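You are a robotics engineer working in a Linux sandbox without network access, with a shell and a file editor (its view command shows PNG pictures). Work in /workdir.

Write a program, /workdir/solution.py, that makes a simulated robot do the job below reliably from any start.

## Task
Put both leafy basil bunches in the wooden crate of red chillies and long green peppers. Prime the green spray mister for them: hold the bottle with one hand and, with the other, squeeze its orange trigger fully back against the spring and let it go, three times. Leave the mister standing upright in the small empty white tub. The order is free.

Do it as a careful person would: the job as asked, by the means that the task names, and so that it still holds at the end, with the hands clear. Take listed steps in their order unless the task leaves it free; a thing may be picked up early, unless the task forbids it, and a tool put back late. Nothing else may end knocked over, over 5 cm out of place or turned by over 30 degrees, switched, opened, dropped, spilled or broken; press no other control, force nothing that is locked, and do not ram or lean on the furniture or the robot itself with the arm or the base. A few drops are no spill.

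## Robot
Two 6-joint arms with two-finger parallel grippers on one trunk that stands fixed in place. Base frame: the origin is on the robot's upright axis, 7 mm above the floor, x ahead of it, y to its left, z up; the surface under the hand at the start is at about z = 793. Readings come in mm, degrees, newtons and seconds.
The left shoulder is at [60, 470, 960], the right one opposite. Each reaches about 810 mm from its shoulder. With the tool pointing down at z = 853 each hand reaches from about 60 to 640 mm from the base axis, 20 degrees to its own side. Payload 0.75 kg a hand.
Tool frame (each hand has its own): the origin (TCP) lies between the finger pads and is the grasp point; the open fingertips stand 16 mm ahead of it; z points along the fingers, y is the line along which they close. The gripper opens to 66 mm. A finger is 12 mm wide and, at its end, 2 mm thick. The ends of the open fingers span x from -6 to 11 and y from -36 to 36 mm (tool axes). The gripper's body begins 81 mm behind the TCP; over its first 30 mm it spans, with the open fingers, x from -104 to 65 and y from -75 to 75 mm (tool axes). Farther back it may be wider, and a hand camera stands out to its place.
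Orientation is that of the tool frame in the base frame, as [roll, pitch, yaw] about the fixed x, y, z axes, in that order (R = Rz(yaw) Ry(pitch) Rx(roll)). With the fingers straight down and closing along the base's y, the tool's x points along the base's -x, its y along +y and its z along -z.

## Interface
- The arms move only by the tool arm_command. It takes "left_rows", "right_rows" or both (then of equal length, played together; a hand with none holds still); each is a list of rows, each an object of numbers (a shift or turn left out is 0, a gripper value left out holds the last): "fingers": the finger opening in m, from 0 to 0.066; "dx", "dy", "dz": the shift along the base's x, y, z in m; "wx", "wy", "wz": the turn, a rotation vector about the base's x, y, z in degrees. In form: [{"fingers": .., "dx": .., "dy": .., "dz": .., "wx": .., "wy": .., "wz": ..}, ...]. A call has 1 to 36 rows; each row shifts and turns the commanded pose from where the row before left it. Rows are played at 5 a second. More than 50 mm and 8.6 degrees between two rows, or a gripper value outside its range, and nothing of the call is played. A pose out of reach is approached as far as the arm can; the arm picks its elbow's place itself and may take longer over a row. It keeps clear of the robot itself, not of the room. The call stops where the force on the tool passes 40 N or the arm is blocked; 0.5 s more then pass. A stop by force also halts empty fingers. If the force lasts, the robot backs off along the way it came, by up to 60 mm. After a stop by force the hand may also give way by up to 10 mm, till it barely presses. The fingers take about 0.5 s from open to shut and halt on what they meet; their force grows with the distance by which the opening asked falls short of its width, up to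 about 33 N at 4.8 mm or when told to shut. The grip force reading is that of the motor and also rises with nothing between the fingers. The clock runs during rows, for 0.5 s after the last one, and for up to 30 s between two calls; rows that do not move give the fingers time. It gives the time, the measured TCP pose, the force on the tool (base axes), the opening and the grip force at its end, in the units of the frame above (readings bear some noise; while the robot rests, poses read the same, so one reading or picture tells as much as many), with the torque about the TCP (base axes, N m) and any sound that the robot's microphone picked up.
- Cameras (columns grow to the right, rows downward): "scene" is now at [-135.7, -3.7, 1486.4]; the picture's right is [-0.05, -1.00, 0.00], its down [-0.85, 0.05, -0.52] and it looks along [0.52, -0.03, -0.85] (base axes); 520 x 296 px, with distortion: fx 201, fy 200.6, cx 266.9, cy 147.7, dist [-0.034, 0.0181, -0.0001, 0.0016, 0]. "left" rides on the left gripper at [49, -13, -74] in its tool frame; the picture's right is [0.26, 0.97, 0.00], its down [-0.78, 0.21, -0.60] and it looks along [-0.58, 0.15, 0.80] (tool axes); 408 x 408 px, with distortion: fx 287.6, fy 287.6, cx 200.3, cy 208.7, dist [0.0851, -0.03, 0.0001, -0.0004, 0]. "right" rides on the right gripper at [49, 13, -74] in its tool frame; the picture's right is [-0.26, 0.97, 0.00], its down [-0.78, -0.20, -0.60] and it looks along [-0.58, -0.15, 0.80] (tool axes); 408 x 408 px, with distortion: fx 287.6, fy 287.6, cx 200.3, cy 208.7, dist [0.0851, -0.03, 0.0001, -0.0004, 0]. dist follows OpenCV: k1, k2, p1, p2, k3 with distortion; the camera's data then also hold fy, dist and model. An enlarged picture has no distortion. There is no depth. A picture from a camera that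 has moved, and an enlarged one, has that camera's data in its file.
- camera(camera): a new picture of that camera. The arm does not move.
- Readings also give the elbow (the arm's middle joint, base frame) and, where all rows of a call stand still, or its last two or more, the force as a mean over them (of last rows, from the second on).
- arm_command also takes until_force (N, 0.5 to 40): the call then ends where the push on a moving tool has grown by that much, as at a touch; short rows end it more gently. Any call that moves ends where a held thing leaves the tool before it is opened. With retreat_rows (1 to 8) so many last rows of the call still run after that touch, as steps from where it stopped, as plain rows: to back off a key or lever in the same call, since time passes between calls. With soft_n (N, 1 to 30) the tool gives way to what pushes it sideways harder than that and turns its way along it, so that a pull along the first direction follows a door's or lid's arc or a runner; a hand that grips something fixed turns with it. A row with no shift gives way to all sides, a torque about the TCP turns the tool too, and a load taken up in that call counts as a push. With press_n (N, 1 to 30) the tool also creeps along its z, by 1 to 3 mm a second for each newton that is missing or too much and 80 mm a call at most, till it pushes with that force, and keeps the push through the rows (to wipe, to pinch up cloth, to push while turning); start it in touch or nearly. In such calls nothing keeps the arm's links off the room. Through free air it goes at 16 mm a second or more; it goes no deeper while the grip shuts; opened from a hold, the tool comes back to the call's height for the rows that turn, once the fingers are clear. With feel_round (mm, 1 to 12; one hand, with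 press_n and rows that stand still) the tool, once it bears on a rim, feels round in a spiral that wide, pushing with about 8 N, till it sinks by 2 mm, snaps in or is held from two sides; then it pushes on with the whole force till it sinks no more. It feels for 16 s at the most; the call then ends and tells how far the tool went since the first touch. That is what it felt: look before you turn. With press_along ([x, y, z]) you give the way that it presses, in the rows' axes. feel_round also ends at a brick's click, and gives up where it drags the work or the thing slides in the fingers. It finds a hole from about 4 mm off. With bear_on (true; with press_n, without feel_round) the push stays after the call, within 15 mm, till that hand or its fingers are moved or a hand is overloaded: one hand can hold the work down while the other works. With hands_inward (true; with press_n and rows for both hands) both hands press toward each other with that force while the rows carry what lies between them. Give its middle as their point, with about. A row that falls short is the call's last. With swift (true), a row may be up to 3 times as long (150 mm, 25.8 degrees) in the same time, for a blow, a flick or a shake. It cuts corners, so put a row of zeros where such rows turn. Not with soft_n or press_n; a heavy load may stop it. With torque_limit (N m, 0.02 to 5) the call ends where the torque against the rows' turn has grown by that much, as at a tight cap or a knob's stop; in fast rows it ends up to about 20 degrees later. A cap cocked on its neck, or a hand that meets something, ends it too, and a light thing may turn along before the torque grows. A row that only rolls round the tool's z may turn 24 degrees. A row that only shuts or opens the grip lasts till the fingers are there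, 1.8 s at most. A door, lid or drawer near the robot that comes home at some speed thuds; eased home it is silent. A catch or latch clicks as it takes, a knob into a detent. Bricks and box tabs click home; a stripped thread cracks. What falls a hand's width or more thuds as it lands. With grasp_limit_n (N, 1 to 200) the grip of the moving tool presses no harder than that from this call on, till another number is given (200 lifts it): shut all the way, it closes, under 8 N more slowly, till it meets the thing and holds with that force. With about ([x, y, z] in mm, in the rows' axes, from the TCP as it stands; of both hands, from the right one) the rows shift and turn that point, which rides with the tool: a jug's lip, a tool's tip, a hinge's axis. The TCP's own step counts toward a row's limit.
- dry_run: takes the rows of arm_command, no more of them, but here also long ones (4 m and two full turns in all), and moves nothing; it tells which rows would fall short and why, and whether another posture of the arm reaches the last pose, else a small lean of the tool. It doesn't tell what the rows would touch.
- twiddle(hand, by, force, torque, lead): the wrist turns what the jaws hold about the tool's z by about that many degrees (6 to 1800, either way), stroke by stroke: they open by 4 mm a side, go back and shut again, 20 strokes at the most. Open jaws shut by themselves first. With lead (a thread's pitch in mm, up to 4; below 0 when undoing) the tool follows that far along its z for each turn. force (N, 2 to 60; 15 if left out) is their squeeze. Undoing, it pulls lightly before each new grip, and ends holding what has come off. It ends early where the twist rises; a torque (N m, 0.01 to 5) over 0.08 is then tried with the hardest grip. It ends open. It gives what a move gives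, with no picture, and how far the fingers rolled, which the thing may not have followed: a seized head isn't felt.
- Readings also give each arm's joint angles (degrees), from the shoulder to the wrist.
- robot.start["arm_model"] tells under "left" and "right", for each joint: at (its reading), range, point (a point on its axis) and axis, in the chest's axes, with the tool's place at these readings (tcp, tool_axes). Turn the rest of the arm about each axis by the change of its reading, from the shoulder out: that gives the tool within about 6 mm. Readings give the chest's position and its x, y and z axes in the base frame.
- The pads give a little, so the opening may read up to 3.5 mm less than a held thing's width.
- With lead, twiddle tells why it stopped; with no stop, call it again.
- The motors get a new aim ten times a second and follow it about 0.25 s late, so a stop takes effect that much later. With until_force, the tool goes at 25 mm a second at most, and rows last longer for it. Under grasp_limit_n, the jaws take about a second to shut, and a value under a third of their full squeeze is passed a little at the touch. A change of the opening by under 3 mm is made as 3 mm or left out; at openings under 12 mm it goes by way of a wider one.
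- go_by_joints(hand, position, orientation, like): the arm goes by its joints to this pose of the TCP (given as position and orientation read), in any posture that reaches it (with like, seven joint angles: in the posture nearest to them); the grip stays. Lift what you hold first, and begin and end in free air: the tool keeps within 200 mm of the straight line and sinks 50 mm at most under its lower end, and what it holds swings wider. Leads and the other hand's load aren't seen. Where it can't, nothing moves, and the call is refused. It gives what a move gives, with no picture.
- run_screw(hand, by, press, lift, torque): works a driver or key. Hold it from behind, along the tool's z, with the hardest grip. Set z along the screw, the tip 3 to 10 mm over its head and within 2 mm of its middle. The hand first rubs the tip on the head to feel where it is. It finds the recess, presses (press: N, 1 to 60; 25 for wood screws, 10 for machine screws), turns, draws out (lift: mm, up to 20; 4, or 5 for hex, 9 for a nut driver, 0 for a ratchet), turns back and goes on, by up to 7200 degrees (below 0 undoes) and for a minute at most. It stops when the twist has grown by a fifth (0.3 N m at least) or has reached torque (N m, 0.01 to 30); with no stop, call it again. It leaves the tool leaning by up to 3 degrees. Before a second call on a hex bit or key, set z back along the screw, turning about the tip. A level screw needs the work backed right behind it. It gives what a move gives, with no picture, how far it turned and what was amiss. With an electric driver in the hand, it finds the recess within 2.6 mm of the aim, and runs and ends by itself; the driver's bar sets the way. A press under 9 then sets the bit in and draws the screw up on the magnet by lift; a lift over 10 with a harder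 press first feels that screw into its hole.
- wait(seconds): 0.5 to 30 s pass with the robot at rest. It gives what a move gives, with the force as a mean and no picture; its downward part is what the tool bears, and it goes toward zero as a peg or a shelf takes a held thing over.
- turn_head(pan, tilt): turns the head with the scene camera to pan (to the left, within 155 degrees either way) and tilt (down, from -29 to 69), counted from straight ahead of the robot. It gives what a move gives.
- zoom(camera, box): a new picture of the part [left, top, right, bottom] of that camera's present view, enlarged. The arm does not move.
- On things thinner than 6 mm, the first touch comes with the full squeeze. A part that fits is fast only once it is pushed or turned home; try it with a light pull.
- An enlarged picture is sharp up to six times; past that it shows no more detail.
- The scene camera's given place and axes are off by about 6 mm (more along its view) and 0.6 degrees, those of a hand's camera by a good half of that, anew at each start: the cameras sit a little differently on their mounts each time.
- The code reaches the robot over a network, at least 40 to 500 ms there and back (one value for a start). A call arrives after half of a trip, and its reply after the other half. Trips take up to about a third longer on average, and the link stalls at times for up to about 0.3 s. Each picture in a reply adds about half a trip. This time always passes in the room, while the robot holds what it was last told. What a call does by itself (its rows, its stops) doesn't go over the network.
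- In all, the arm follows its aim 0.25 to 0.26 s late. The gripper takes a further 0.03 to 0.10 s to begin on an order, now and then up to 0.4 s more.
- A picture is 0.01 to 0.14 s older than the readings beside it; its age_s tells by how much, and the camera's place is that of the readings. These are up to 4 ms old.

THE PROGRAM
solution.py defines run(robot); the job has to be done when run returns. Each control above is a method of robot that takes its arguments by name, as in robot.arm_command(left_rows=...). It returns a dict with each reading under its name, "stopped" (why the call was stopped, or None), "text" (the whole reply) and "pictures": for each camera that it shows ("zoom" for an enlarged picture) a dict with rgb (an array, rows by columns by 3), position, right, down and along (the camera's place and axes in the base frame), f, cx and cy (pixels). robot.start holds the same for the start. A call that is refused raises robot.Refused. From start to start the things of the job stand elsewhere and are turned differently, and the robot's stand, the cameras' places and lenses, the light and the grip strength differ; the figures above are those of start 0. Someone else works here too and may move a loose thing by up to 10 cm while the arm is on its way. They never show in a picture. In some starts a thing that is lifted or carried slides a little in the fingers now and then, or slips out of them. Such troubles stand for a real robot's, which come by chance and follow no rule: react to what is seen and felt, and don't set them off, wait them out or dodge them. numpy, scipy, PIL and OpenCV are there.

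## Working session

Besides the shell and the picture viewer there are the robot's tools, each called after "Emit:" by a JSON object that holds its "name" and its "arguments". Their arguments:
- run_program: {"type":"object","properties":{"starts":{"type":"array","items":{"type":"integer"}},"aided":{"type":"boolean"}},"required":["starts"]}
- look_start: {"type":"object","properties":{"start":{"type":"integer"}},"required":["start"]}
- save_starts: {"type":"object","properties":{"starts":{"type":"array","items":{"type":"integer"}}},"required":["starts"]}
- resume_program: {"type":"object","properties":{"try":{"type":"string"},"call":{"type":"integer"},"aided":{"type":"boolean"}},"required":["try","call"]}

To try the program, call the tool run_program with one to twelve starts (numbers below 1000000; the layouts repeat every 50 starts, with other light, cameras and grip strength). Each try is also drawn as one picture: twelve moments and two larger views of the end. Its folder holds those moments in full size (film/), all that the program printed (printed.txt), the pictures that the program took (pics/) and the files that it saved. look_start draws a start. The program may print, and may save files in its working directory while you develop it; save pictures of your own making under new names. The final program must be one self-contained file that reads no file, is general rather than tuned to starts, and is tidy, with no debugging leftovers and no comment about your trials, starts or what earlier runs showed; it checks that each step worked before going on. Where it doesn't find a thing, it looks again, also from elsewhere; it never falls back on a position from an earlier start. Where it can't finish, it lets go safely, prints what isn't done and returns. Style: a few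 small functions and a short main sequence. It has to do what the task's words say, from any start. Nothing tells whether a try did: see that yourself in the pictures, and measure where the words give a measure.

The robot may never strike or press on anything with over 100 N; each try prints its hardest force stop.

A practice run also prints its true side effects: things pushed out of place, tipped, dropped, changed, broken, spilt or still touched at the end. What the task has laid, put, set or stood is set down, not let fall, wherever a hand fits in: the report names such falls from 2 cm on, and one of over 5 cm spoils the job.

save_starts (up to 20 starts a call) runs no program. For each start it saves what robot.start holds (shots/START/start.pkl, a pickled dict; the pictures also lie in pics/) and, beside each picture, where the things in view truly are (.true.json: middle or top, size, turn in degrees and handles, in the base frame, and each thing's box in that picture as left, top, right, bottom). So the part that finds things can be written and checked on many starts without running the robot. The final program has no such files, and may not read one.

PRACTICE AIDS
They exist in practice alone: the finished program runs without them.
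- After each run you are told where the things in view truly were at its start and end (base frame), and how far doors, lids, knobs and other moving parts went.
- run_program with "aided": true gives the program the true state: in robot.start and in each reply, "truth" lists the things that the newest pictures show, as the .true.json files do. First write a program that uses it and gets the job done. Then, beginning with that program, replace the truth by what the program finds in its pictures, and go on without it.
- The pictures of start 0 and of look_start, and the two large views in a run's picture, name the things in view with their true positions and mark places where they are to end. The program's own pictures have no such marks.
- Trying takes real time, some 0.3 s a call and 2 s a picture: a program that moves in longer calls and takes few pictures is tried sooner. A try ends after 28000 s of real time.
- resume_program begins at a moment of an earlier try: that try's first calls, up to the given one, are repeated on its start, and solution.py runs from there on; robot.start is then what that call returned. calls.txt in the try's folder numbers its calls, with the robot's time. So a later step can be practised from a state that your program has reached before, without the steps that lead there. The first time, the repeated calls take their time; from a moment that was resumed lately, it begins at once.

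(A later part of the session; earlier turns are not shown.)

```bash
cd /workdir && cat core.py | head -520
```

```text
"""Puts the basil in the chilli crate, primes the mister and stands it in the white tub.

Lengths are in mm, angles in degrees. The head camera surveys the table before each step. Each hand then
finds its work with its own camera, by fitting the outline of a solid model to the picture.
"""
from collections import namedtuple
from contextlib import contextmanager, suppress
from copy import copy
from itertools import product

import cv2
import numpy as np
from scipy.optimize import least_squares
from scipy.spatial import ConvexHull
from scipy.spatial.transform import Rotation

UP = np.array([0.0, 0.0, 1.0])
ROUGH_LEVEL = 800
TRAVEL_HEIGHT = 1140
OPEN = 66
BUNCHES, STROKES = 2, 3
MOST_STEPS, MOST_RETRIES = 20, 4
GREEN, ORANGE, WHITE, PALE, RED, WOOD, DARK = range(7)


class Trouble(Exception):
    """A step did not go as planned."""


class Stop(Trouble):
    """An arm stopped short; near full stretch, friction alone can do that."""


class Slip(Trouble):
    """A hand lost what it held."""


def require(condition, complaint):
    if not condition:
        raise Trouble(complaint)


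# ---------------------------------------------------------------- geometry

class Pose(namedtuple("Pose", "at axes")):
    def place(self, points):
        return np.asarray(points) @ self.axes.T + self.at

    def __matmul__(self, other):
        return Pose(self.place(other.at), self.axes @ other.axes)

    def inverse(self):
        return Pose(-self.at @ self.axes, self.axes.T)

    def shifted(self, x=0, y=0, z=0):
        """Moved along its own axes."""
        return Pose(self.place((x, y, z)), self.axes)

    def moved(self, step):
        return Pose(self.at + step, self.axes)

    def raised(self, height):
        return self.moved(height * UP)

    def at_height(self, z):
        return self.raised(z - self.at[2])

    def distance(self, other):
        return np.linalg.norm(self.at - other.at)

    @property
    def yaw(self):
        return np.degrees(np.arctan2(self.axes[1, 0], self.axes[0, 0]))

    @property
    def tilt(self):
        return np.degrees(np.arccos(np.clip(self.axes[2, 2], -1, 1)))


def turn(axes, *degrees):
    return Rotation.from_euler(axes, np.squeeze(degrees), degrees=True).as_matrix()


def wrap(angle, period=360):
    return (angle + period / 2) % period - period / 2


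def standing(x, y, z, yaw):
    return Pose(np.array([x, y, z], float), turn("z", yaw))


def pointing(heading, lean, roll=0):
    """Tool axes that lean from straight down toward a heading; at roll 180 the camera is on top."""
    return turn("ZYZ", heading, 180 - lean, roll)


# ---------------------------------------------------------------- solid models, made of convex parts

Part = namedtuple("Part", "colour corners faces")
Model = namedtuple("Model", "name least_score parts")


def part(colour, *rings):
    hull = ConvexHull(np.vstack(rings))
    return Part(colour, hull.points[hull.vertices], np.unique(hull.equations.round(3), axis=0))


def oval(z, a, b, power=2.0):
    angles = (np.arange(24) + 0.5) * np.pi / 12
    circle = np.c_[np.cos(angles), np.sin(angles)]
    return np.c_[np.sign(circle) * abs(circle) ** (2 / power) * (a, b), np.full(24, z)]


def rounded(z, a, b, radius):
    ring = oval(z, radius, radius)
    return ring + np.sign(ring) * (a - radius, b - radius, 0)


def slab(*profile):
    return [(x, side * y, z) for x, y, z in profile for side in (-1, 1)]


MISTER = Model("mister", 0.3, [
    part(GREEN, oval(0, 38, 24, 2.4), oval(6, 40, 26, 2.4), oval(78, 40, 26, 2.4), oval(100, 34, 23, 2.3),
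         oval(138, 14, 14)),
    part(GREEN, oval(133, 13.3, 13.3), oval(162, 13.3, 13.3)),
    part(ORANGE, oval(162, 16.3, 16.3), oval(180, 16.3, 16.3)),
    part(ORANGE, oval(178, 10, 10), oval(193, 10, 10)),
    part(WHITE, slab((-19, 12, 190.5), (-33.5, 11.5, 208), (-23.5, 12.5, 218), (-23.5, 10.5, 221),
                     (42.5, 10.5, 224), (44.5, 12, 220), (42.5, 12, 202))),
    part(WHITE, slab((-38, 12, 181.5), (-33, 12, 181.5), (-18, 12, 191.5), (-33.5, 11.5, 208))),
    part(ORANGE, slab((44, 8, 206), (59, 8, 206), (59, 8, 220), (44, 8, 220))),
    part(ORANGE, slab((35, 7, 198), (41, 7, 198), (46.5, 7, 174), (44, 7, 155), (40, 7, 155)))])
TUB = Model("tub", 0.22, [part(WHITE, rounded(51, 69, 54, 13), rounded(55, 69, 54, 13)),
                          part(PALE, rounded(0, 55, 38, 12), rounded(45, 62, 45, 13))])
CRATE = Model("crate", 0.18, [part(WOOD, list(product((-113, 113), (-177, 177), (0, 80))))])
CRATE_LOAD = part(GREEN, list(product((-113, 113), (-140, 177), (40, 120))))
BUNCH = Model("basil", 0, [part(GREEN, oval(0, 42, 20), oval(45, 42, 20), oval(62, 20, 8))])
TOMATO = Model("tomato", 0.3, [part(RED, oval(0, 20, 20), oval(20, 40, 40), oval(45, 43, 43), oval(66, 28, 28))])
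FINGERS = Model("fingers", 0, [part(DARK, list(product((-3.75, 7), (34 * side, 38.5 * side), [16])),
                                    list(product((-26, 20.5), (40 * side, 62.5 * side), [-45])))
                               for side in (-1, 1)])

# Balls (x, y, z, radius) that fill the open hand and the mister.
HAND_BALLS = np.array([(x, side * y, z, radius) for side in (-1, 1) for x, y, z, radius in [
    (0, 36, 11, 5), (0, 43, -15, 10), (-3, 49, -45, 17), (0, 56, -92, 22), (0, 0, -110, 40), (50, 10, -90, 24),
    (-80, 12, -105, 27), (0, 0, -155, 45), (0, 0, -200, 40)]])
MISTER_BALLS = np.array([(x, y, 5, 8) for x, y, _ in oval(0, 34, 20)]
                        + [(0, 0, 50, 38), (0, 0, 110, 30), (-15, 0, 200, 24), (38, 0, 200, 24)])


def clearance(centres, radii, things):
    """The least gap between these balls and any of the (model, pose) pairs."""
    gaps = [(pose.inverse().place(centres) @ piece.faces[:, :3].T + piece.faces[:, 3]).max(1) - radii
            for model, pose in things for piece in model.parts]
    return np.min(gaps)


# ---------------------------------------------------------------- seeing

def ramp(value, low, high):
    return np.clip((value - low) / (high - low), 0, 1)


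def colours(rgb):
    """How much each pixel looks like each of the named colours, from 0 to 1."""
    rgb = cv2.GaussianBlur(rgb.astype(np.float32), (0, 0), 0.7)
    hue = cv2.cvtColor(rgb, cv2.COLOR_RGB2HSV)[..., 0]
    red, green, blue = rgb.transpose(2, 0, 1)
    most, least = rgb.max(2), rgb.min(2)
    vivid = (most - least) / (most + 12)
    light = least / max(np.percentile(least, 99.5), 120)
    return np.stack([ramp((green - np.maximum(red, blue)) / (most + 12), 0.03, 0.25),
                     ramp(abs(wrap(hue - 33)), 22, 14) * ramp(vivid, 0.2, 0.6) * ramp(red, 30, 70),
                     ramp(light, 0.25, 1.0) * ramp(vivid, 0.4, 0.2),
                     ramp(light, 0.15, 0.75),
                     ramp(abs(wrap(hue + 5)), 22, 14) * ramp(vivid, 0.3, 0.5),
                     ramp(abs(wrap(hue - 32)), 25, 17) * ramp(vivid, 0.1, 0.28),
                     ramp(np.log(most + 8), np.log(150), np.log(25))]).astype(np.float32)


class View:
    """An undistorted picture with its camera."""

    def __init__(self, picture):
        self.eye = np.array(picture["position"], float)
        self.axes = np.array([picture[name] for name in ("right", "down", "along")], float)
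        self.lens = np.array([[picture["f"], 0, picture["cx"]],
                              [0, picture.get("fy", picture["f"]), picture["cy"]], [0, 0, 1]])
        self.rgb = np.ascontiguousarray(picture["rgb"])
        self.size = self.rgb.shape[1::-1]
        if "dist" in picture:
            maps = cv2.initUndistortRectifyMap(self.lens, np.array(picture["dist"], float), None, self.lens,
                                               self.size, cv2.CV_32FC1)
            self.rgb = cv2.remap(self.rgb, *maps, cv2.INTER_LINEAR, borderMode=cv2.BORDER_REPLICATE)
        self.colours = colours(self.rgb)
        self.blurred = {}
        self.usable = np.pad(np.ones_like(self.rgb[3:-3, 3:-3, 0]), 3)

    def without(self, parts, pose, margin):
        """The same view, blind where these parts are."""
        view = copy(self)
        view.usable = self.usable.copy()
        for piece in parts:
            corners = pose.place(piece.corners)
            ring = cv2.convexHull(self.pixels(corners).round().astype(np.int32))
            cv2.fillConvexPoly(view.usable, ring, 0)
            cv2.polylines(view.usable, [ring], True, 0, int(2 * margin * self.scale(corners.mean(0))) + 1)
        return view

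    def pixels(self, points):
        seen = (np.asarray(points) - self.eye) @ self.axes.T
        return seen[..., :2] / np.maximum(seen[..., 2:], 5) * self.lens.diagonal()[:2] + self.lens[:2, 2]

    def shows(self, pixels):
        columns, rows = np.moveaxis(np.clip(pixels, 0, np.subtract(self.size, 1)).astype(int), -1, 0)
        return self.usable[rows, columns] > 0

    def scale(self, point):
        return self.lens[0, 0] / max((point - self.eye) @ self.axes[2], 30)

    def sample(self, colour, pixels, blur):
        blur = 2 ** (round(2 * np.log2(max(blur, 0.7))) / 2)
        if (colour, blur) not in self.blurred:
            self.blurred[colour, blur] = cv2.GaussianBlur(self.colours[colour], (0, 0), blur)
        return cv2.remap(self.blurred[colour, blur], pixels.astype(np.float32), None, cv2.INTER_LINEAR,
                         borderMode=cv2.BORDER_REPLICATE)


def crossing(piece, eye, points):
    """Where the sight lines to the points enter and leave a part, as fractions of their length."""
    slope = (points - eye) @ piece.faces[:, :3].T + 1e-9
    meets = -(piece.faces[:, :3] @ eye + piece.faces[:, 3]) / slope
    return np.where(slope < 0, meets, 0).max(1), np.where(slope > 0, meets, np.inf).min(1)


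def outline(model, pose, view, spacing=4):
    """For each part: its colour, the visible points of its outline and the way out in the picture there."""
    eye = pose.inverse().place(view.eye)
    edges = []
    for piece in model.parts:
        corners = pose.place(piece.corners)
        flat = view.pixels(corners)
        ring = cv2.convexHull(flat.astype(np.float32), returnPoints=False).ravel()
        ring = np.append(ring, ring[0])
        sides = np.diff(flat[ring], axis=0)
        way = np.append(0, np.cumsum(np.hypot(*sides.T)))
        marks = np.arange(0, way[-1], max(spacing * view.scale(corners.mean(0)), way[-1] / 400))
        points = np.transpose([np.interp(marks, way, values) for values in piece.corners[ring].T])
        sides = sides[np.searchsorted(way, marks, "right") - 1]
        outward = sides[:, ::-1] * (1, -1) / np.hypot(*sides.T)[:, None]
        shown = np.ones(len(points), bool)
        for other in model.parts:
            if other is not piece:
                enter, leave = crossing(other, eye, points)
                shown &= (enter > leave) | ((enter > 0.995) & (other.colour != piece.colour))
        if shown.any():
            edges.append((piece.colour, points[shown], outward[shown]))
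    return edges


def contrast(edges, view, places, axes, blur):
    """The mean colour step across the outline, for many poses at once."""
    total, count = 0, 0
    for colour, points, outward in edges:
        world = points @ np.swapaxes(axes, -1, -2) + places[:, None]
        flat = view.pixels(world)
        wide = max(blur * view.scale(world[0].mean(0)), 0.8)
        inner, outer = (view.sample(colour, flat + side * wide * outward, wide) for side in (-1.5, 1.5))
        shown = view.shows(flat)
        total += ((inner - outer) * shown).sum(1)
        count += shown.mean(0).sum()
    return total / max(count, 0.4 * sum(len(points) for _, points, _ in edges))


def fit(model, view, guess, shift, swing, blurs=(6, 4, 3, 2, 1.4, 1, 0.7)):
    """The best pose and its score, about as far from the guess as shift and swing allow on each axis."""
    random = np.random.default_rng(0)
    middle = np.mean([piece.corners.mean(0) for piece in model.parts], axis=0)
    spread = np.append(shift, np.radians(swing))

    def posed(steps):
        axes = Rotation.from_rotvec((steps * spread)[..., 3:]).as_matrix() @ guess.axes
        return Pose(guess.at + (steps * spread)[..., :3] + (guess.axes - axes) @ middle, axes)

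    best, scatter = np.zeros(6), np.eye(6)
    for blur in blurs:
        edges = outline(model, posed(best), view)
        for _ in range(4):
            steps = random.multivariate_normal(best, scatter, 300)
            merit = contrast(edges, view, *posed(steps), blur) - 0.003 * (steps ** 2).sum(1)
            elite = steps[np.argsort(-merit)[:30]]
            scatter = 0.25 * scatter + 0.75 * (elite - best).T @ (elite - best) / 30
            best = elite.mean(0)
    return posed(best), float(contrast(edges, view, *posed(best[None]), 1.4)[0])


def best_fit(model, view, guesses, shift, swing):
    pose, score = max((fit(model, view, guess, shift, swing) for guess in guesses), key=lambda found: found[1])
    return pose if score > model.least_score else None


def search(model, view, stances, farthest):
    """Scans the table as far ahead as told for the model in any of these stances."""
    near = np.array(list(product(range(-36, 40, 8), range(-36, 40, 8), [0])))
    seeds = []
    for x, y, stance in product(np.arange(farthest - 40, 180, -80), range(-520, 441, 80), stances):
        pose = stance.moved((x, y, 0))
        merit = contrast(outline(model, pose, view, 8), view, pose.at + near, pose.axes[None], 4)
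        seeds.append((merit.max(), pose.moved(near[merit.argmax()])))
    seeds.sort(key=lambda seed: -seed[0])
    return best_fit(model, view, [pose for _, pose in seeds[:6]], (10, 10, 1), (0.5, 0.5, 12))


def green_map(view, frame, xs, ys):
    """A 3 mm grid of points in the frame's plane, and which of them look green."""
    x, y = np.meshgrid(np.arange(*xs, 3), np.arange(*ys, 3))
    points = frame.place(np.dstack([x, y, 0 * x]))
    pixels = view.pixels(points)
    green = (view.sample(GREEN, pixels, 0.7) > 0.3) & view.shows(pixels)
    return points, cv2.morphologyEx(green.astype(np.uint8), cv2.MORPH_CLOSE, np.ones((3, 3))) > 0


def bunch_pose(patch):
    """The middle of a patch of points, heading toward its thin end."""
    spread = (patch - patch.mean(0))[:, :2]
    along = np.linalg.eigh(spread.T @ spread)[1][:, 1]
    x, y = along if np.mean((spread @ along) ** 3) > 0 else -along
    return standing(*patch.mean(0), np.degrees(np.arctan2(y, x)))


def bunches(points, green):
    """Splits a green map into patches the size of a bunch."""
    found, unclaimed = [], green
    while len(found) < 6 and (density := cv2.GaussianBlur(unclaimed.astype(float), (0, 0), 5)).max() > 0.6:
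        away = np.linalg.norm(points - points.reshape(-1, 3)[density.argmax()], axis=-1)
        found.append(bunch_pose(points[unclaimed & (away < 42)]))
        unclaimed = unclaimed & (away > 45)
    for length in (45, 55, 65, 75, 85, 85):
        reach = [np.linalg.norm(pose.inverse().place(points) / (length, 42, 1), axis=-1) for pose in found]
        patches = [points[green & (own < 1) & (own <= np.min(reach, axis=0))] for own in reach]
        found = [bunch_pose(patch) for patch in patches if len(patch)]
    return found


class Head:
    def __init__(self, robot):
        self.robot, self.pan, self.whole, self.misplaced = robot, None, None, np.zeros(3)

    def look(self, points, pan=0):
        """An enlarged picture of the region that holds the points."""
        if pan != self.pan:
            self.robot.turn_head(pan=pan, tilt=50)
            self.pan, self.whole = pan, View(self.robot.camera(camera="scene")["pictures"]["scene"])
        pixels = np.clip(self.whole.pixels(points), 0, self.whole.size)
        box = [int(value) for value in (*pixels.min(0), *pixels.max(0))]
        view = View(self.robot.zoom(camera="scene", box=box)["pictures"]["zoom"])
        view.eye += self.misplaced
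        return view

    def look_at(self, pose):
        return self.look(pose.at + list(product((-90, 90), (-120, 120), (0, 300))))


# ---------------------------------------------------------------- moving

class Arm:
    DRAG = np.array([0.12, 1.05, 0.35, 0.15, 0.2, 0.15])  # how far friction makes each joint trail its command
    LEAST_BEND = 30
    SLOWEST = 4

    def __init__(self, robot, side):
        self.robot, self.side = robot, side
        model = robot.start["arm_model"][side]
        joints = np.array([*model["point"][1::2], model["tcp"]])
        self.shoulder = joints[0] + robot.start["chest position"]
        self.skew = np.zeros(6)
        self.links = np.linalg.norm(np.diff(joints, axis=0), axis=1)
        self.rest = Pose(np.array([280, 1.1 * self.shoulder[1], TRAVEL_HEIGHT + 20]), pointing(0, 0))
        self.darkness = [View(robot.start["pictures"][side]).colours[DARK]]
        self.read(robot.start)
        self.reset()

    @property
    def pose(self):
        return self.frames(self.joints + self.skew)[2]

    def read(self, reply):
        axes = turn("xyz", *reply[self.side + "_orientation"])
        self.joints = self.angles(Pose(np.array(reply[self.side + "_position"]), axes))
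        self.width = reply[self.side + "_grip_width"]

    def reset(self):
        self.command, self.heading = self.joints, np.zeros(6)

    def send(self, rows, **options):
        reply = self.robot.arm_command(**{self.side + "_rows": rows}, **options)
        self.read(reply)
        if reply["stopped"] or "out of reach" in reply["text"]:
            self.reset()
            reason = reply["stopped"] or f"the {self.side} arm fell short"
            raise (Slip if "left the tool" in reason else Stop)(reason)
        return reply

    def angles(self, pose):
        """The joint angles for a pose, with the elbow up."""
        upper, fore, hand = self.links
        x, y, z = wrist = pose.place((0, 0, -hand)) - self.shoulder
        bend = np.arccos(np.clip((wrist @ wrist - upper ** 2 - fore ** 2) / (2 * upper * fore), -1, 1))
        lift = np.arctan2(np.hypot(x, y), z) - np.arctan2(fore * np.sin(bend), upper + fore * np.cos(bend))
        swing, lift, bend = np.degrees([np.arctan2(y, x), lift, bend])
        twist = Rotation.from_matrix(turn("ZY", swing, lift + bend).T @ pose.axes)
        return np.append((swing, lift, bend), twist.as_euler("ZYZ", degrees=True))

    def frames(self, angles):
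        """The poses of the elbow, the wrist and the tool at these joint angles."""
        upper, fore, hand = self.links
        elbow = Pose(self.shoulder, turn("ZY", *angles[:2])).shifted(z=upper)
        wrist = Pose(elbow.at, elbow.axes @ turn("y", angles[2])).shifted(z=fore)
        return elbow, wrist, Pose(wrist.at, wrist.axes @ turn("ZYZ", *angles[3:])).shifted(z=hand)

    def reaches(self, pose, leeway=0):
        _, lift, bend, roll, pitch, spin = self.angles(pose)
        return min(78 - lift, bend - self.LEAST_BEND, 145 - bend, pitch - 15, 121 - pitch,
                   160 - abs(roll), 160 - abs(spin)) >= -leeway

    def strain(self, pose):
        """Grows as the arm straightens, where friction reads as a large force."""
        return max(50 - self.angles(pose)[2], 0)

    def leaned(self, pose):
        """The pose, with the wrist leaned toward the shoulder as far as it takes to reach it."""
        swing = self.angles(pose)[0]
        for lean in range(0, 80, 2):
            leaning = Pose(pose.at, turn("ZYZ", swing, -lean, -swing) @ pose.axes)
            angles = self.angles(leaning)
            if angles[2] >= self.LEAST_BEND and angles[4] < 121:
                break
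        return leaning

    def clearance(self, pose, things):
        elbow, wrist, _ = self.frames(self.angles(pose))
        centres = np.vstack([pose.place(HAND_BALLS[:, :3]), np.linspace(elbow.at, wrist.at, 8)])
        return clearance(centres, np.append(HAND_BALLS[:, 3], [35] * 8), things)

    def path(self, waypoints, pace):
        """Poses along straight lines, with the hand turning the way that its joints allow."""
        for start, end in zip(waypoints, waypoints[1:]):
            first, last = self.angles(start), self.angles(end)
            count = int(max(start.distance(end), 4 * abs(last - first).max()) / pace) + 1
            for share in np.arange(1, count + 1) / count:
                yield Pose(start.at + share * (end.at - start.at), self.frames(first + share * (last - first))[2].axes)

    def rows_to(self, command):
        start, end = self.frames(self.command)[2], self.frames(command)[2]
        shift = (end.at - start.at) / 1000
        spin = Rotation.from_matrix(end.axes @ start.axes.T).as_rotvec(degrees=True)
        count = int(max(np.linalg.norm(shift) / 0.045, np.linalg.norm(spin) / 8)) + 1
        self.command = command
        return [dict(zip(("dx", "dy", "dz", "wx", "wy", "wz"), (np.append(shift, spin) / count).tolist()))] * count

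    def follow(self, *waypoints, pace=25, start=None):
        """Moves through the waypoints, with each joint's command leading by as much as friction holds it back."""
        start = start or self.pose
        angles = self.angles(start)
        require(all(self.reaches(pose, 12) for pose in waypoints), f"the {self.side} arm does not reach")
        self.command, rows = self.joints + np.clip(self.command - self.joints, -5, 5), []
        for pose in self.path([start, *waypoints], pace):
            step = wrap(self.angles(pose) - angles)
            heading = np.clip(self.heading + step / 0.05, -1, 1)
            taut = self.command + (heading - self.heading) * self.DRAG
            if abs(taut - self.command).max() > 1:
                rows += self.rows_to(taut)
            rows += self.rows_to(taut + step)
            angles, self.heading = angles + step, heading
        for first in range(0, len(rows), 36):
            self.send(rows[first:first + 36])

    def go(self, goal, pace=20, within=2):
        """Moves to the goal and corrects what is left; after one stop it tries again slowly."""
        left_over = [np.inf]
        while left_over[-1] > within and len(left_over) < 5:
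            try:
                self.follow(goal, pace=pace)
            except Stop:
                if pace == self.SLOWEST:
                    raise
                pace, left_over = self.SLOWEST, [np.inf]
            left_over.append(self.pose.distance(goal))
            require(left_over[-1] < max(0.7 * left_over[-2], within + 6), f"the {self.side} arm is held back")

    def creep(self, goal, within=1.5):
        """Moves near things: in short stretches, each of which is checked."""
        for pose in list(self.path([self.pose, goal], 20))[:-1]:
            self.go(pose, pace=8, within=7)
        self.go(goal, pace=8, within=within)

    def travel(self, goal):
        """Goes up, across above everything on the table, and down."""
        ends = [self.leaned(end.at_height(max(TRAVEL_HEIGHT, end.at[2]))) for end in (self.pose, goal)]
        self.follow(*ends, pace=30)
        self.go(goal, within=10)

    @contextmanager
    def carrying(self, way):
        """If a carry along these poses fails with the load still in hand, takes it back to the first one."""
        try:
            yield
        except Trouble as trouble:
            if self.width > 10 and not isinstance(trouble, Slip):
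                reached = np.argmin([self.pose.distance(pose) for pose in way])
                self.follow(*way[reached::-1], pace=8)
            raise
        require(self.width > 10, f"the {self.side} hand lost its load")

    def set_down(self, height):
        """Lowers the load from about this height, until the hand no longer follows its command."""
        self.go(self.pose.raised(min(14 - height, -4)), pace=8, within=5)
        aim = self.pose
        for _ in range(20):
```

```bash
cd /workdir && sed -n 521,1000p core.py
```

```text
            self.follow(aim.raised(-3), start=aim)
            aim = aim.raised(-3)
            if self.pose.at[2] - aim.at[2] > 6:
                return

    def shut(self, force):
        return self.send([{"fingers": 0}, {}, {}], grasp_limit_n=force)

    def open(self):
        self.send([{"fingers": OPEN / 1000}] * 4)

    def look(self):
        """A picture from the open hand, with the camera's place corrected by where it sees the fingers."""
        picture = self.robot.camera(camera=self.side)["pictures"][self.side]
        view, blend = View(picture), View(picture)
        self.darkness.append(view.colours[DARK])
        blend.colours[DARK] = np.percentile(self.darkness, 30, axis=0)
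        as_read = self.frames(self.joints)[2]
        fingers, _ = fit(FINGERS, blend, as_read, (4, 4, 4), (0.3, 0.3, 0.3), (3, 2, 1.4, 1, 0.7, 0.5))
        correction = self.pose @ Pose(fingers.at, as_read.axes).inverse()
        view.eye, view.axes = correction.place(view.eye), view.axes @ correction.axes.T
        return view.without(FINGERS.parts, self.pose, 1)

    def withdraw(self):
        """Opens the hand, backs it out and takes it out of the head camera's way."""
        if self.width < OPEN - 2:
            self.open()
        if self.pose.at[2] < TRAVEL_HEIGHT - 90:
            self.creep(self.leaned(self.pose.shifted(z=-60)), within=7)
        if self.pose.distance(self.rest) > 50:
            self.travel(self.rest)


# ---------------------------------------------------------------- what is on the table

class Table:
    """The robot's parts, where the things were last seen, and how far the job has got."""

    def __init__(self, robot):
        self.head, self.left, self.right = Head(robot), Arm(robot, "left"), Arm(robot, "right")
        self.level, self.calibrated = ROUGH_LEVEL, False
        self.crate = self.tub = self.mister = self.tomato = None
        self.loose, self.covers = [], []
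        self.packed = self.strokes = self.troubles = 0

    def views(self):
        """The whole table first, then other looks for whatever that did not show."""
        for ys, pan in ((-520, 560), 0), ((-650, 50), -20), ((-100, 600), 20):
            yield self.head.look(list(product((260, 640), ys, (self.level, self.level + 60))), pan)
        for arm in (self.right, self.left):
            arm.travel(lookout(arm, np.array([400, arm.shoulder[1] / 4, self.level]), 0))
            view = arm.look()
            arm.withdraw()
            yield view

    def find(self, model, view, last, yaws):
        """The model where it was last seen, or else anywhere in the crate's row."""
        pose = last and best_fit(model, view, [last.at_height(self.level)], (6, 6, 1), (0.5, 0.5, 3))
        if not pose or pose.distance(last) > 5 or abs(wrap(pose.yaw - last.yaw)) > 3:
            farthest = self.crate.at[0] + 160 if self.crate else 600
            pose = search(model, view, [standing(0, 0, self.level, yaw) for yaw in yaws], farthest)
        return pose and standing(*pose.at[:2], self.level, pose.yaw)

    def survey(self):
        last = copy(self)
        self.crate = self.tub = self.mister = self.tomato = cover = None
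        self.loose = []
        for view in self.views():
            self.crate = self.crate or self.find(CRATE, view, last.crate, range(-15, 16, 5))
            self.mister = self.mister or self.find(MISTER, view, last.mister, range(0, 360, 30))
            if not (self.crate and self.mister):
                continue
            rest = self.beside_crate_and_mister(view, 4)
            self.tub = self.tub or self.find(TUB, rest, last.tub, range(0, 180, 20))
            self.tomato = self.tomato or self.find(TOMATO, rest, last.tomato, [0])
            self.loose = max(self.loose, self.basil(view), key=len)
            if cover is None:
                cover = self.count_packed()
            if self.tub and len(self.loose) + self.packed >= BUNCHES:
                return
        require(self.crate and self.tub and self.mister, "the crate, the tub or the mister is not to be seen")

    def beside_crate_and_mister(self, view, margin):
        return view.without([CRATE_LOAD], self.crate, margin).without(MISTER.parts, self.mister, margin)

    def basil(self, view):
        """The bunches outside the crate: green that belongs to neither the peppers nor the bottle."""
        green = green_map(self.beside_crate_and_mister(view, 8), self.crate.raised(33), (-220, 130), (-800, 400))
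        return [bunch.raised(-33) for bunch in bunches(*green)]

    def count_packed(self):
        """Counts a bunch in when it has newly covered the chillies, whose back and front half are noted."""
        view = self.head.look_at(self.crate.shifted(y=-80))
        cover = [9 * green_map(view, self.crate.raised(80), xs, (-150, -50))[1].sum() for xs in ((0, 150), (-130, 0))]
        if self.covers:
            self.packed += int(np.clip((sum(cover) - sum(self.covers[-1])) / 1000, -1, 1))
        self.covers.append(np.array(cover))
        return cover

    def things(self, but=None):
        known = [(CRATE, self.crate), (TUB, self.tub), (MISTER, self.mister), (TOMATO, self.tomato)]
        return [(model, pose) for model, pose in known + [(BUNCH, pose) for pose in self.loose]
                if pose and pose is not but]

    def by_cost(self, options):
        """Options that begin with their cost, cheapest first; after a trouble, others get their turn."""
        spread = np.random.default_rng(self.troubles).uniform(0, 8 * self.troubles, len(options))
        return sorted([(cost + extra, *rest) for (cost, *rest), extra in zip(options, spread)], key=lambda one: one[0])

    def mister_in_tub(self):
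        return bool(self.mister and self.tub) and self.mister.distance(self.tub) < 25


def lookout(arm, target, aside):
    """A high pose on the arm's side of the target, from which the hand's camera faces it."""
    x, y, _ = target - arm.shoulder
    toward = standing(*arm.shoulder[:2], TRAVEL_HEIGHT - 30, np.degrees(np.arctan2(y, x)))
    at = toward.place((np.clip(np.hypot(x, y) - 170, 200, 500), aside, 0))
    x, y, z = target - at
    return arm.leaned(Pose(at, pointing(np.degrees(np.arctan2(y, x)), np.degrees(np.arctan2(np.hypot(x, y), -z)) - 30)))


def calibrate(table):
    """Finds the table's height and how joints and head camera are off, from the hands' views of mister and tub."""
    mister, arms, looks = table.mister, (table.left, table.right), []
    tub = mister.inverse() @ table.tub
    pair = Model("mister or tub", 0.25, MISTER.parts + [part(one.colour, tub.place(one.corners)) for one in TUB.parts])
    for index, arm in enumerate(arms):
        for aside in (-130, 0, 130):
            arm.travel(lookout(arm, mister.place(tub.at / 3 + 100 * UP), aside))
            looks.append((index, arm.joints, arm.pose.inverse() @ sight(pair, arm.look(), mister, 16, (3, 3, 3))))
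        arm.withdraw()
    ray = mister.at - table.head.whole.eye

    def misfits(errors):
        x, y, z, yaw = errors[:4]
        true = standing(*(mister.at + ray / ray[2] * z + (x, y, 0)), mister.yaw + yaw)
        yield errors / ([10, 10, 10, 1] + [1.5, 0.4, 0.4, 4, 4, 4] * 2)
        for index, joints, seen in looks:
            as_read, hand = (arms[index].frames(joints + skew)[2] for skew in (0, errors[4:].reshape(2, 6)[index]))
            gap = true.raised(100).inverse() @ hand @ seen.shifted(z=100)
            yield from (gap.at / 3, Rotation.from_matrix(gap.axes).as_rotvec(True) / 0.7, (hand.at - as_read.at) / 10)

    errors = least_squares(lambda guess: np.concatenate(list(misfits(guess))), np.zeros(16), loss="soft_l1").x
    table.left.skew, table.right.skew = errors[4:].reshape(2, 6)
    table.head.misplaced[:2], table.level, table.calibrated = errors[:2], mister.at[2] + errors[2], True


def sight(model, view, guess, shift, swing):
    """Where a view shows the model that is expected near the guess."""
    guesses = [guess] + [guess.moved(step) for step in shift * np.vstack([np.eye(3), -np.eye(3)])]
    pose = best_fit(model, view, guesses, shift * np.ones(3), swing)
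    require(pose, f"the {model.name} is not where it was")
    return pose


# ---------------------------------------------------------------- basil

def basil_grips(bunch):
    """Grips from above, each with a cost for how far it is from upright and square at the balance point."""
    leans = [(0, 0), *product((8, 15, 25), range(0, 360, 45))]
    spots = [(0, 12, 0), (20, -8, 0), (15, 22, 0), (25, 22, 9), (25, 22, -9)]
    for flip, askew, (lean, heading) in product((0, 180), range(-36, 37, 12), leans):
        axes = pointing(heading, lean, heading - bunch.yaw - flip - askew)
        uneven = 20 * abs(axes[2, 1])
        for cost, along, aside in spots:
            yield cost + lean + uneven + 1.5 * abs(askew), Pose(bunch.place((along, aside, 22 + uneven)), axes)


def plan_basil(table, bunch):
    """The handiest (arm, grip) that leaves room around the hand, or None."""
    options = [(cost, table.left, grip) for cost, grip in basil_grips(bunch)]
    direct = crate_places(table, table.right)
    if direct or handover_places(table, bunch)[0].at[1] > bunch.at[1] + 50:
        options += [(cost + (5 if direct else 30), table.right, grip) for cost, grip in basil_grips(bunch)]
    best, least = None, np.inf
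    for cost, arm, grip in table.by_cost(options):
        if cost < least and arm.reaches(grip):
            room = min(arm.clearance(pose, table.things(but=bunch)) for pose in [grip, *basil_lookouts(arm, grip)])
            cost += arm.strain(grip) + max(15 - room, 0) ** 2 / 4
            if room > -8 and cost < least:
                best, least = (arm, grip), cost
    return best


def basil_lookouts(arm, grip):
    return [arm.leaned(grip.shifted(x=ahead, z=-back)) for ahead, back in ((40, 135), (25, 80))]


def crate_places(table, arm):
    """The poses within reach that lay a bunch on the freer half of the chillies."""
    back, front = table.covers[-1] - table.covers[0]
    spot = table.crate.place((-48 if back > front + 500 else 45, -78, 76))
    places = [arm.leaned(Pose(spot, pointing(table.crate.yaw + side, 0))) for side in (-90, 90)]
    return [place for place in places if arm.reaches(place) and place.tilt > 160]


def handover_places(table, bunch):
    """A free place on the front of the table, as near the middle between the arms as can be."""
    def cost(spot):
        return abs(spot.at[1] - 20) + 10 * max(80 - clearance([spot.raised(40).at], 0, table.things(but=bunch)), 0)

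    spot = min((table.crate.shifted(-65, y) for y in range(-260, -600, -15)), key=cost)
    return [table.right.leaned(Pose(spot.raised(25).at, pointing(heading, 0))) for heading in (0, 180)]


def take_bunch(table, arm, bunch, grip):
    """Grips the bunch after two closer looks; gives the way that its stems point, in the hand's axes."""
    hold, stems = bunch.inverse() @ grip, bunch.axes[:, 0]
    for stage, move, tolerance in (0, arm.travel, 40), (1, arm.go, 20):
        move(basil_lookouts(arm, bunch @ hold)[stage])
        seen = min(table.basil(arm.look()), key=bunch.distance, default=None)
        require(seen and seen.distance(bunch) < tolerance, "the basil is not where it was")
        turned = wrap(seen.yaw - bunch.yaw, 180)
        bunch, stems = standing(*seen.at, bunch.yaw + turned * (abs(turned) < tolerance)), stems + seen.axes[:, 0]
    arm.go((bunch @ hold).shifted(z=-60))
    arm.creep(bunch @ hold, within=4)
    arm.shut(10)
    require(arm.width > 15, "the hand missed the basil")
    return stems @ arm.pose.axes


def move_basil(table):
    """Takes the nearest bunch to the crate, or to where the other hand can take it on."""
    for bunch in sorted(table.loose, key=table.crate.distance):
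        if plan := plan_basil(table, bunch):
            return carry_bunch(table, bunch, *plan)
    clear_mister(table)


def carry_bunch(table, bunch, arm, grip):
    stems = take_bunch(table, arm, bunch, grip)
    if places := crate_places(table, arm):
        place, height = max(places, key=lambda pose: pose.axes @ stems @ table.crate.axes[:, 1]), 122
    else:
        place, height = min(handover_places(table, bunch), key=lambda pose: abs(arm.angles(pose)[5])), 100
    way = [arm.pose, *(arm.leaned(end.at_height(table.level + height)) for end in (arm.pose, place))]
    with arm.carrying(way):
        arm.go(way[1], pace=12, within=6)
        arm.go(way[2], pace=18, within=12)
    with suppress(Slip):  # the bunch may come free as it touches down
        arm.follow(place, pace=8)


# ---------------------------------------------------------------- mister

HEAD_GRIPS = [(lean + (180 - roll) / 15, Pose(199 * UP, pointing(side, lean, roll)).shifted(z=-8))
              for lean, roll, side in product((0, 15, 30, 45, 60, 70), (180, 0), (0, 180))]
BOTTLE_GRIP = Pose(np.array([-6.0, 0, 112]), pointing(0, 72, 180))


def trigger_grip(askew):
    """The hand from the side, between the collar's back and the trigger; askew, they pass more freely."""
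    front = 47 * np.cos(np.radians(askew)) + 7 * np.sin(np.radians(askew))
    return Pose(standing(0, 0, 163, -askew).place(((front - 16) / 2, 0, 0)),
                pointing(-90 - askew, 70, 180)).shifted(z=-5)


def approach(arm, mister, grip, stand_offs):
    """Brings the open hand to a grip on the mister, looking again from each (back, up) on the way."""
    def stand_off(back, height):
        return arm.leaned((mister @ grip).shifted(x=height, z=-back))

    arm.travel(stand_off(*stand_offs[0]))
    mister = sight(MISTER, arm.look(), mister, 8, (1, 1, 4))
    for back, height in stand_offs[1:]:
        arm.go(stand_off(back, height), pace=12, within=3)
        mister = sight(MISTER, arm.look(), mister, 4, (1, 1, 2))
    arm.creep(mister @ grip)
    return mister


def routes(table, goal):
    """Clear ways for the upright mister to the goal, each with a cost: height and turning count."""
    start = table.mister
    spin = wrap(goal.yaw - start.yaw)
    for turning in (spin, spin - np.copysign(360, spin)):
        for height, via in product((22, 85, 110), ((start.at + goal.at) / 2, (goal.at[0], *start.at[1:]))):
            line = np.vstack([np.linspace(start.at, via, 8, endpoint=False), np.linspace(via, goal.at, 9)])
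            route = [standing(*at, start.yaw + yaw).raised(height) for at, yaw in zip(line, np.linspace(0, turning, 17))]
            room = [clearance(pose.place(MISTER_BALLS[:, :3]), MISTER_BALLS[:, 3], table.things(but=start))
                    for pose in route]
            if min(room) > np.clip(room[0] - 3, 3, 18):
                yield height + abs(turning) / 10, route
                break


def plan_carry(table, goals):
    """The cheapest (grip, route) that the right arm can follow to one of the (cost, pose) goals."""
    arm, best, least = table.right, None, np.inf
    options = [(goal_cost + route_cost + grip_cost, grip, route) for goal_cost, goal in goals
               for route_cost, route in routes(table, goal) for grip_cost, grip in HEAD_GRIPS]
    for cost, grip, route in table.by_cost(options):
        ends = [route[0].at_height(table.level), route[-1].at_height(table.level)]
        if cost < least and all(arm.reaches(pose @ grip) for pose in ends + route[::-1]):
            cost += max(arm.strain(pose @ grip) for pose in (route[0], route[-1]))
            if cost < least:
                best, least = (grip, route), cost
    require(best, "the mister cannot be carried there")
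    return best


def see_held(table, grip):
    """Where the head camera sees the mister that hangs in the right hand, and its view."""
    expected = table.right.pose @ grip.inverse()
    view = table.head.look_at(expected.at_height(table.level))
    return sight(MISTER, view, expected, np.array([2, 6, 10]), (4, 4, 4)), view


def land_mister(table, grip, goal, tub=None):
    """Holds the mister upright over the goal, or over the tub as it now stands, and sets it down."""
    arm = table.right
    for _ in range(3):
        held, view = see_held(table, grip)
        if tub:
            tub = sight(TUB, view.without(MISTER.parts, held, 3), tub, np.array([6, 6, 1]), (0.5, 0.5, 4))
            goal = Pose(tub.at, goal.axes)
        over = goal.at_height(held.at[2])
        if held.distance(over) < (4 if tub else 12) and held.tilt < 3:
            break
        arm.go(over @ held.inverse() @ arm.pose, pace=6)
    arm.set_down(held.at[2] - table.level)


def carry_mister(table, goals, tub=None):
    """Takes the mister by its head to one of the goals; if that fails on the way, it is put back."""
    arm = table.right
    grip, route = plan_carry(table, goals)
    approach(arm, table.mister, grip, [(105, 40), (55, 10)])
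    arm.shut(200)
    require(18 < arm.width < 36, "the hand missed the mister's head")
    way = [arm.pose, arm.pose.raised(route[0].at[2] - table.level), *(pose @ grip for pose in route[1:])]
    with arm.carrying(way):
        arm.go(way[1], pace=8, within=4)
        arm.follow(*way[2:], pace=16)
        land_mister(table, grip, route[-1], tub)


def clear_mister(table):
    """Moves the mister along the table, away from the basil that it crowds."""
    require(min(map(table.mister.distance, table.loose)) < 200, "no hand gets at the basil")
    x, y, _ = table.crate.inverse().place(table.mister.at)
    spots = [table.crate.place((ahead, y - aside, 0)) for ahead in (x, -70) for aside in (130, 160)]
    carry_mister(table, [(0, Pose(spot, table.mister.axes)) for spot in spots])


def priming_places(table):
    """(Cost, pose) beside the crate, where both hands get at the mister with its nozzle to the left."""
    places = [standing(*table.crate.place((-75, y, 0)), 90) for y in range(-250, -600, -20)]
    return [(abs(place.at[1] + 90) / 3, place) for place in places
            if -200 < place.at[1] < -55 and clearance([place.raised(50).at], 0, table.things(but=table.mister)) > 45]


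def bring_mister(table):
    carry_mister(table, priming_places(table))


def prime(table):
    """Holds the bottle with the right hand while the left one works the trigger."""
    left, right = table.left, table.right
    approach(right, table.mister, BOTTLE_GRIP, [(160, 85), (70, 0)])
    right.shut(20)
    require(32 < right.width < 58, "the hand missed the bottle")
    mister = approach(left, table.mister, trigger_grip(40), [(135, 45), (75, 0), (40, 0)])
    left.creep(mister @ trigger_grip(15))
    for _ in range(STROKES - table.strokes):
        clicked = "click" in left.shut(200)["text"]
        left.open()
        require(clicked, "the trigger did not go fully back")
        table.strokes += 1
    left.creep(mister @ trigger_grip(40))


def stand_in_tub(table):
    goals = [(1.2 * abs(askew), standing(*table.tub.at, table.tub.yaw + flip + askew))
             for flip in (0, 180) for askew in (0, 12, -12, 24, -24)]
    carry_mister(table, goals, table.tub)


# ---------------------------------------------------------------- the job

def next_step(table):
    if not table.calibrated:
        return calibrate
    if table.loose:
        return move_basil
    if table.strokes < STROKES:
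        ready = any(table.mister.distance(place) < 25 and abs(wrap(table.mister.yaw - place.yaw)) < 12
                    for _, place in priming_places(table))
        return prime if ready else bring_mister
    return None if table.mister_in_tub() else stand_in_tub


def unfinished(table):
    goals = {"both basil bunches in the crate": table.packed >= BUNCHES and not table.loose,
             "three squeezes of the trigger": table.strokes >= STROKES,
             "the mister upright in the tub": table.mister_in_tub()}
    return [goal for goal, done in goals.items() if not done]


def run(robot):
    table = Table(robot)
    for _ in range(MOST_STEPS):
        try:
            table.left.withdraw()
            table.right.withdraw()
            table.survey()
            if not (step := next_step(table)):
                break
            step(table)
            table.troubles = 0
        except (Trouble, robot.Refused) as trouble:
            print("Looking again:", trouble)
            table.troubles += 1
            if table.troubles > MOST_RETRIES:
                break
    for arm in (table.left, table.right):
        with suppress(Trouble, robot.Refused):
            arm.withdraw()
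    print("Not done: " + ", ".join(unfinished(table)) if unfinished(table) else "Done.")
```

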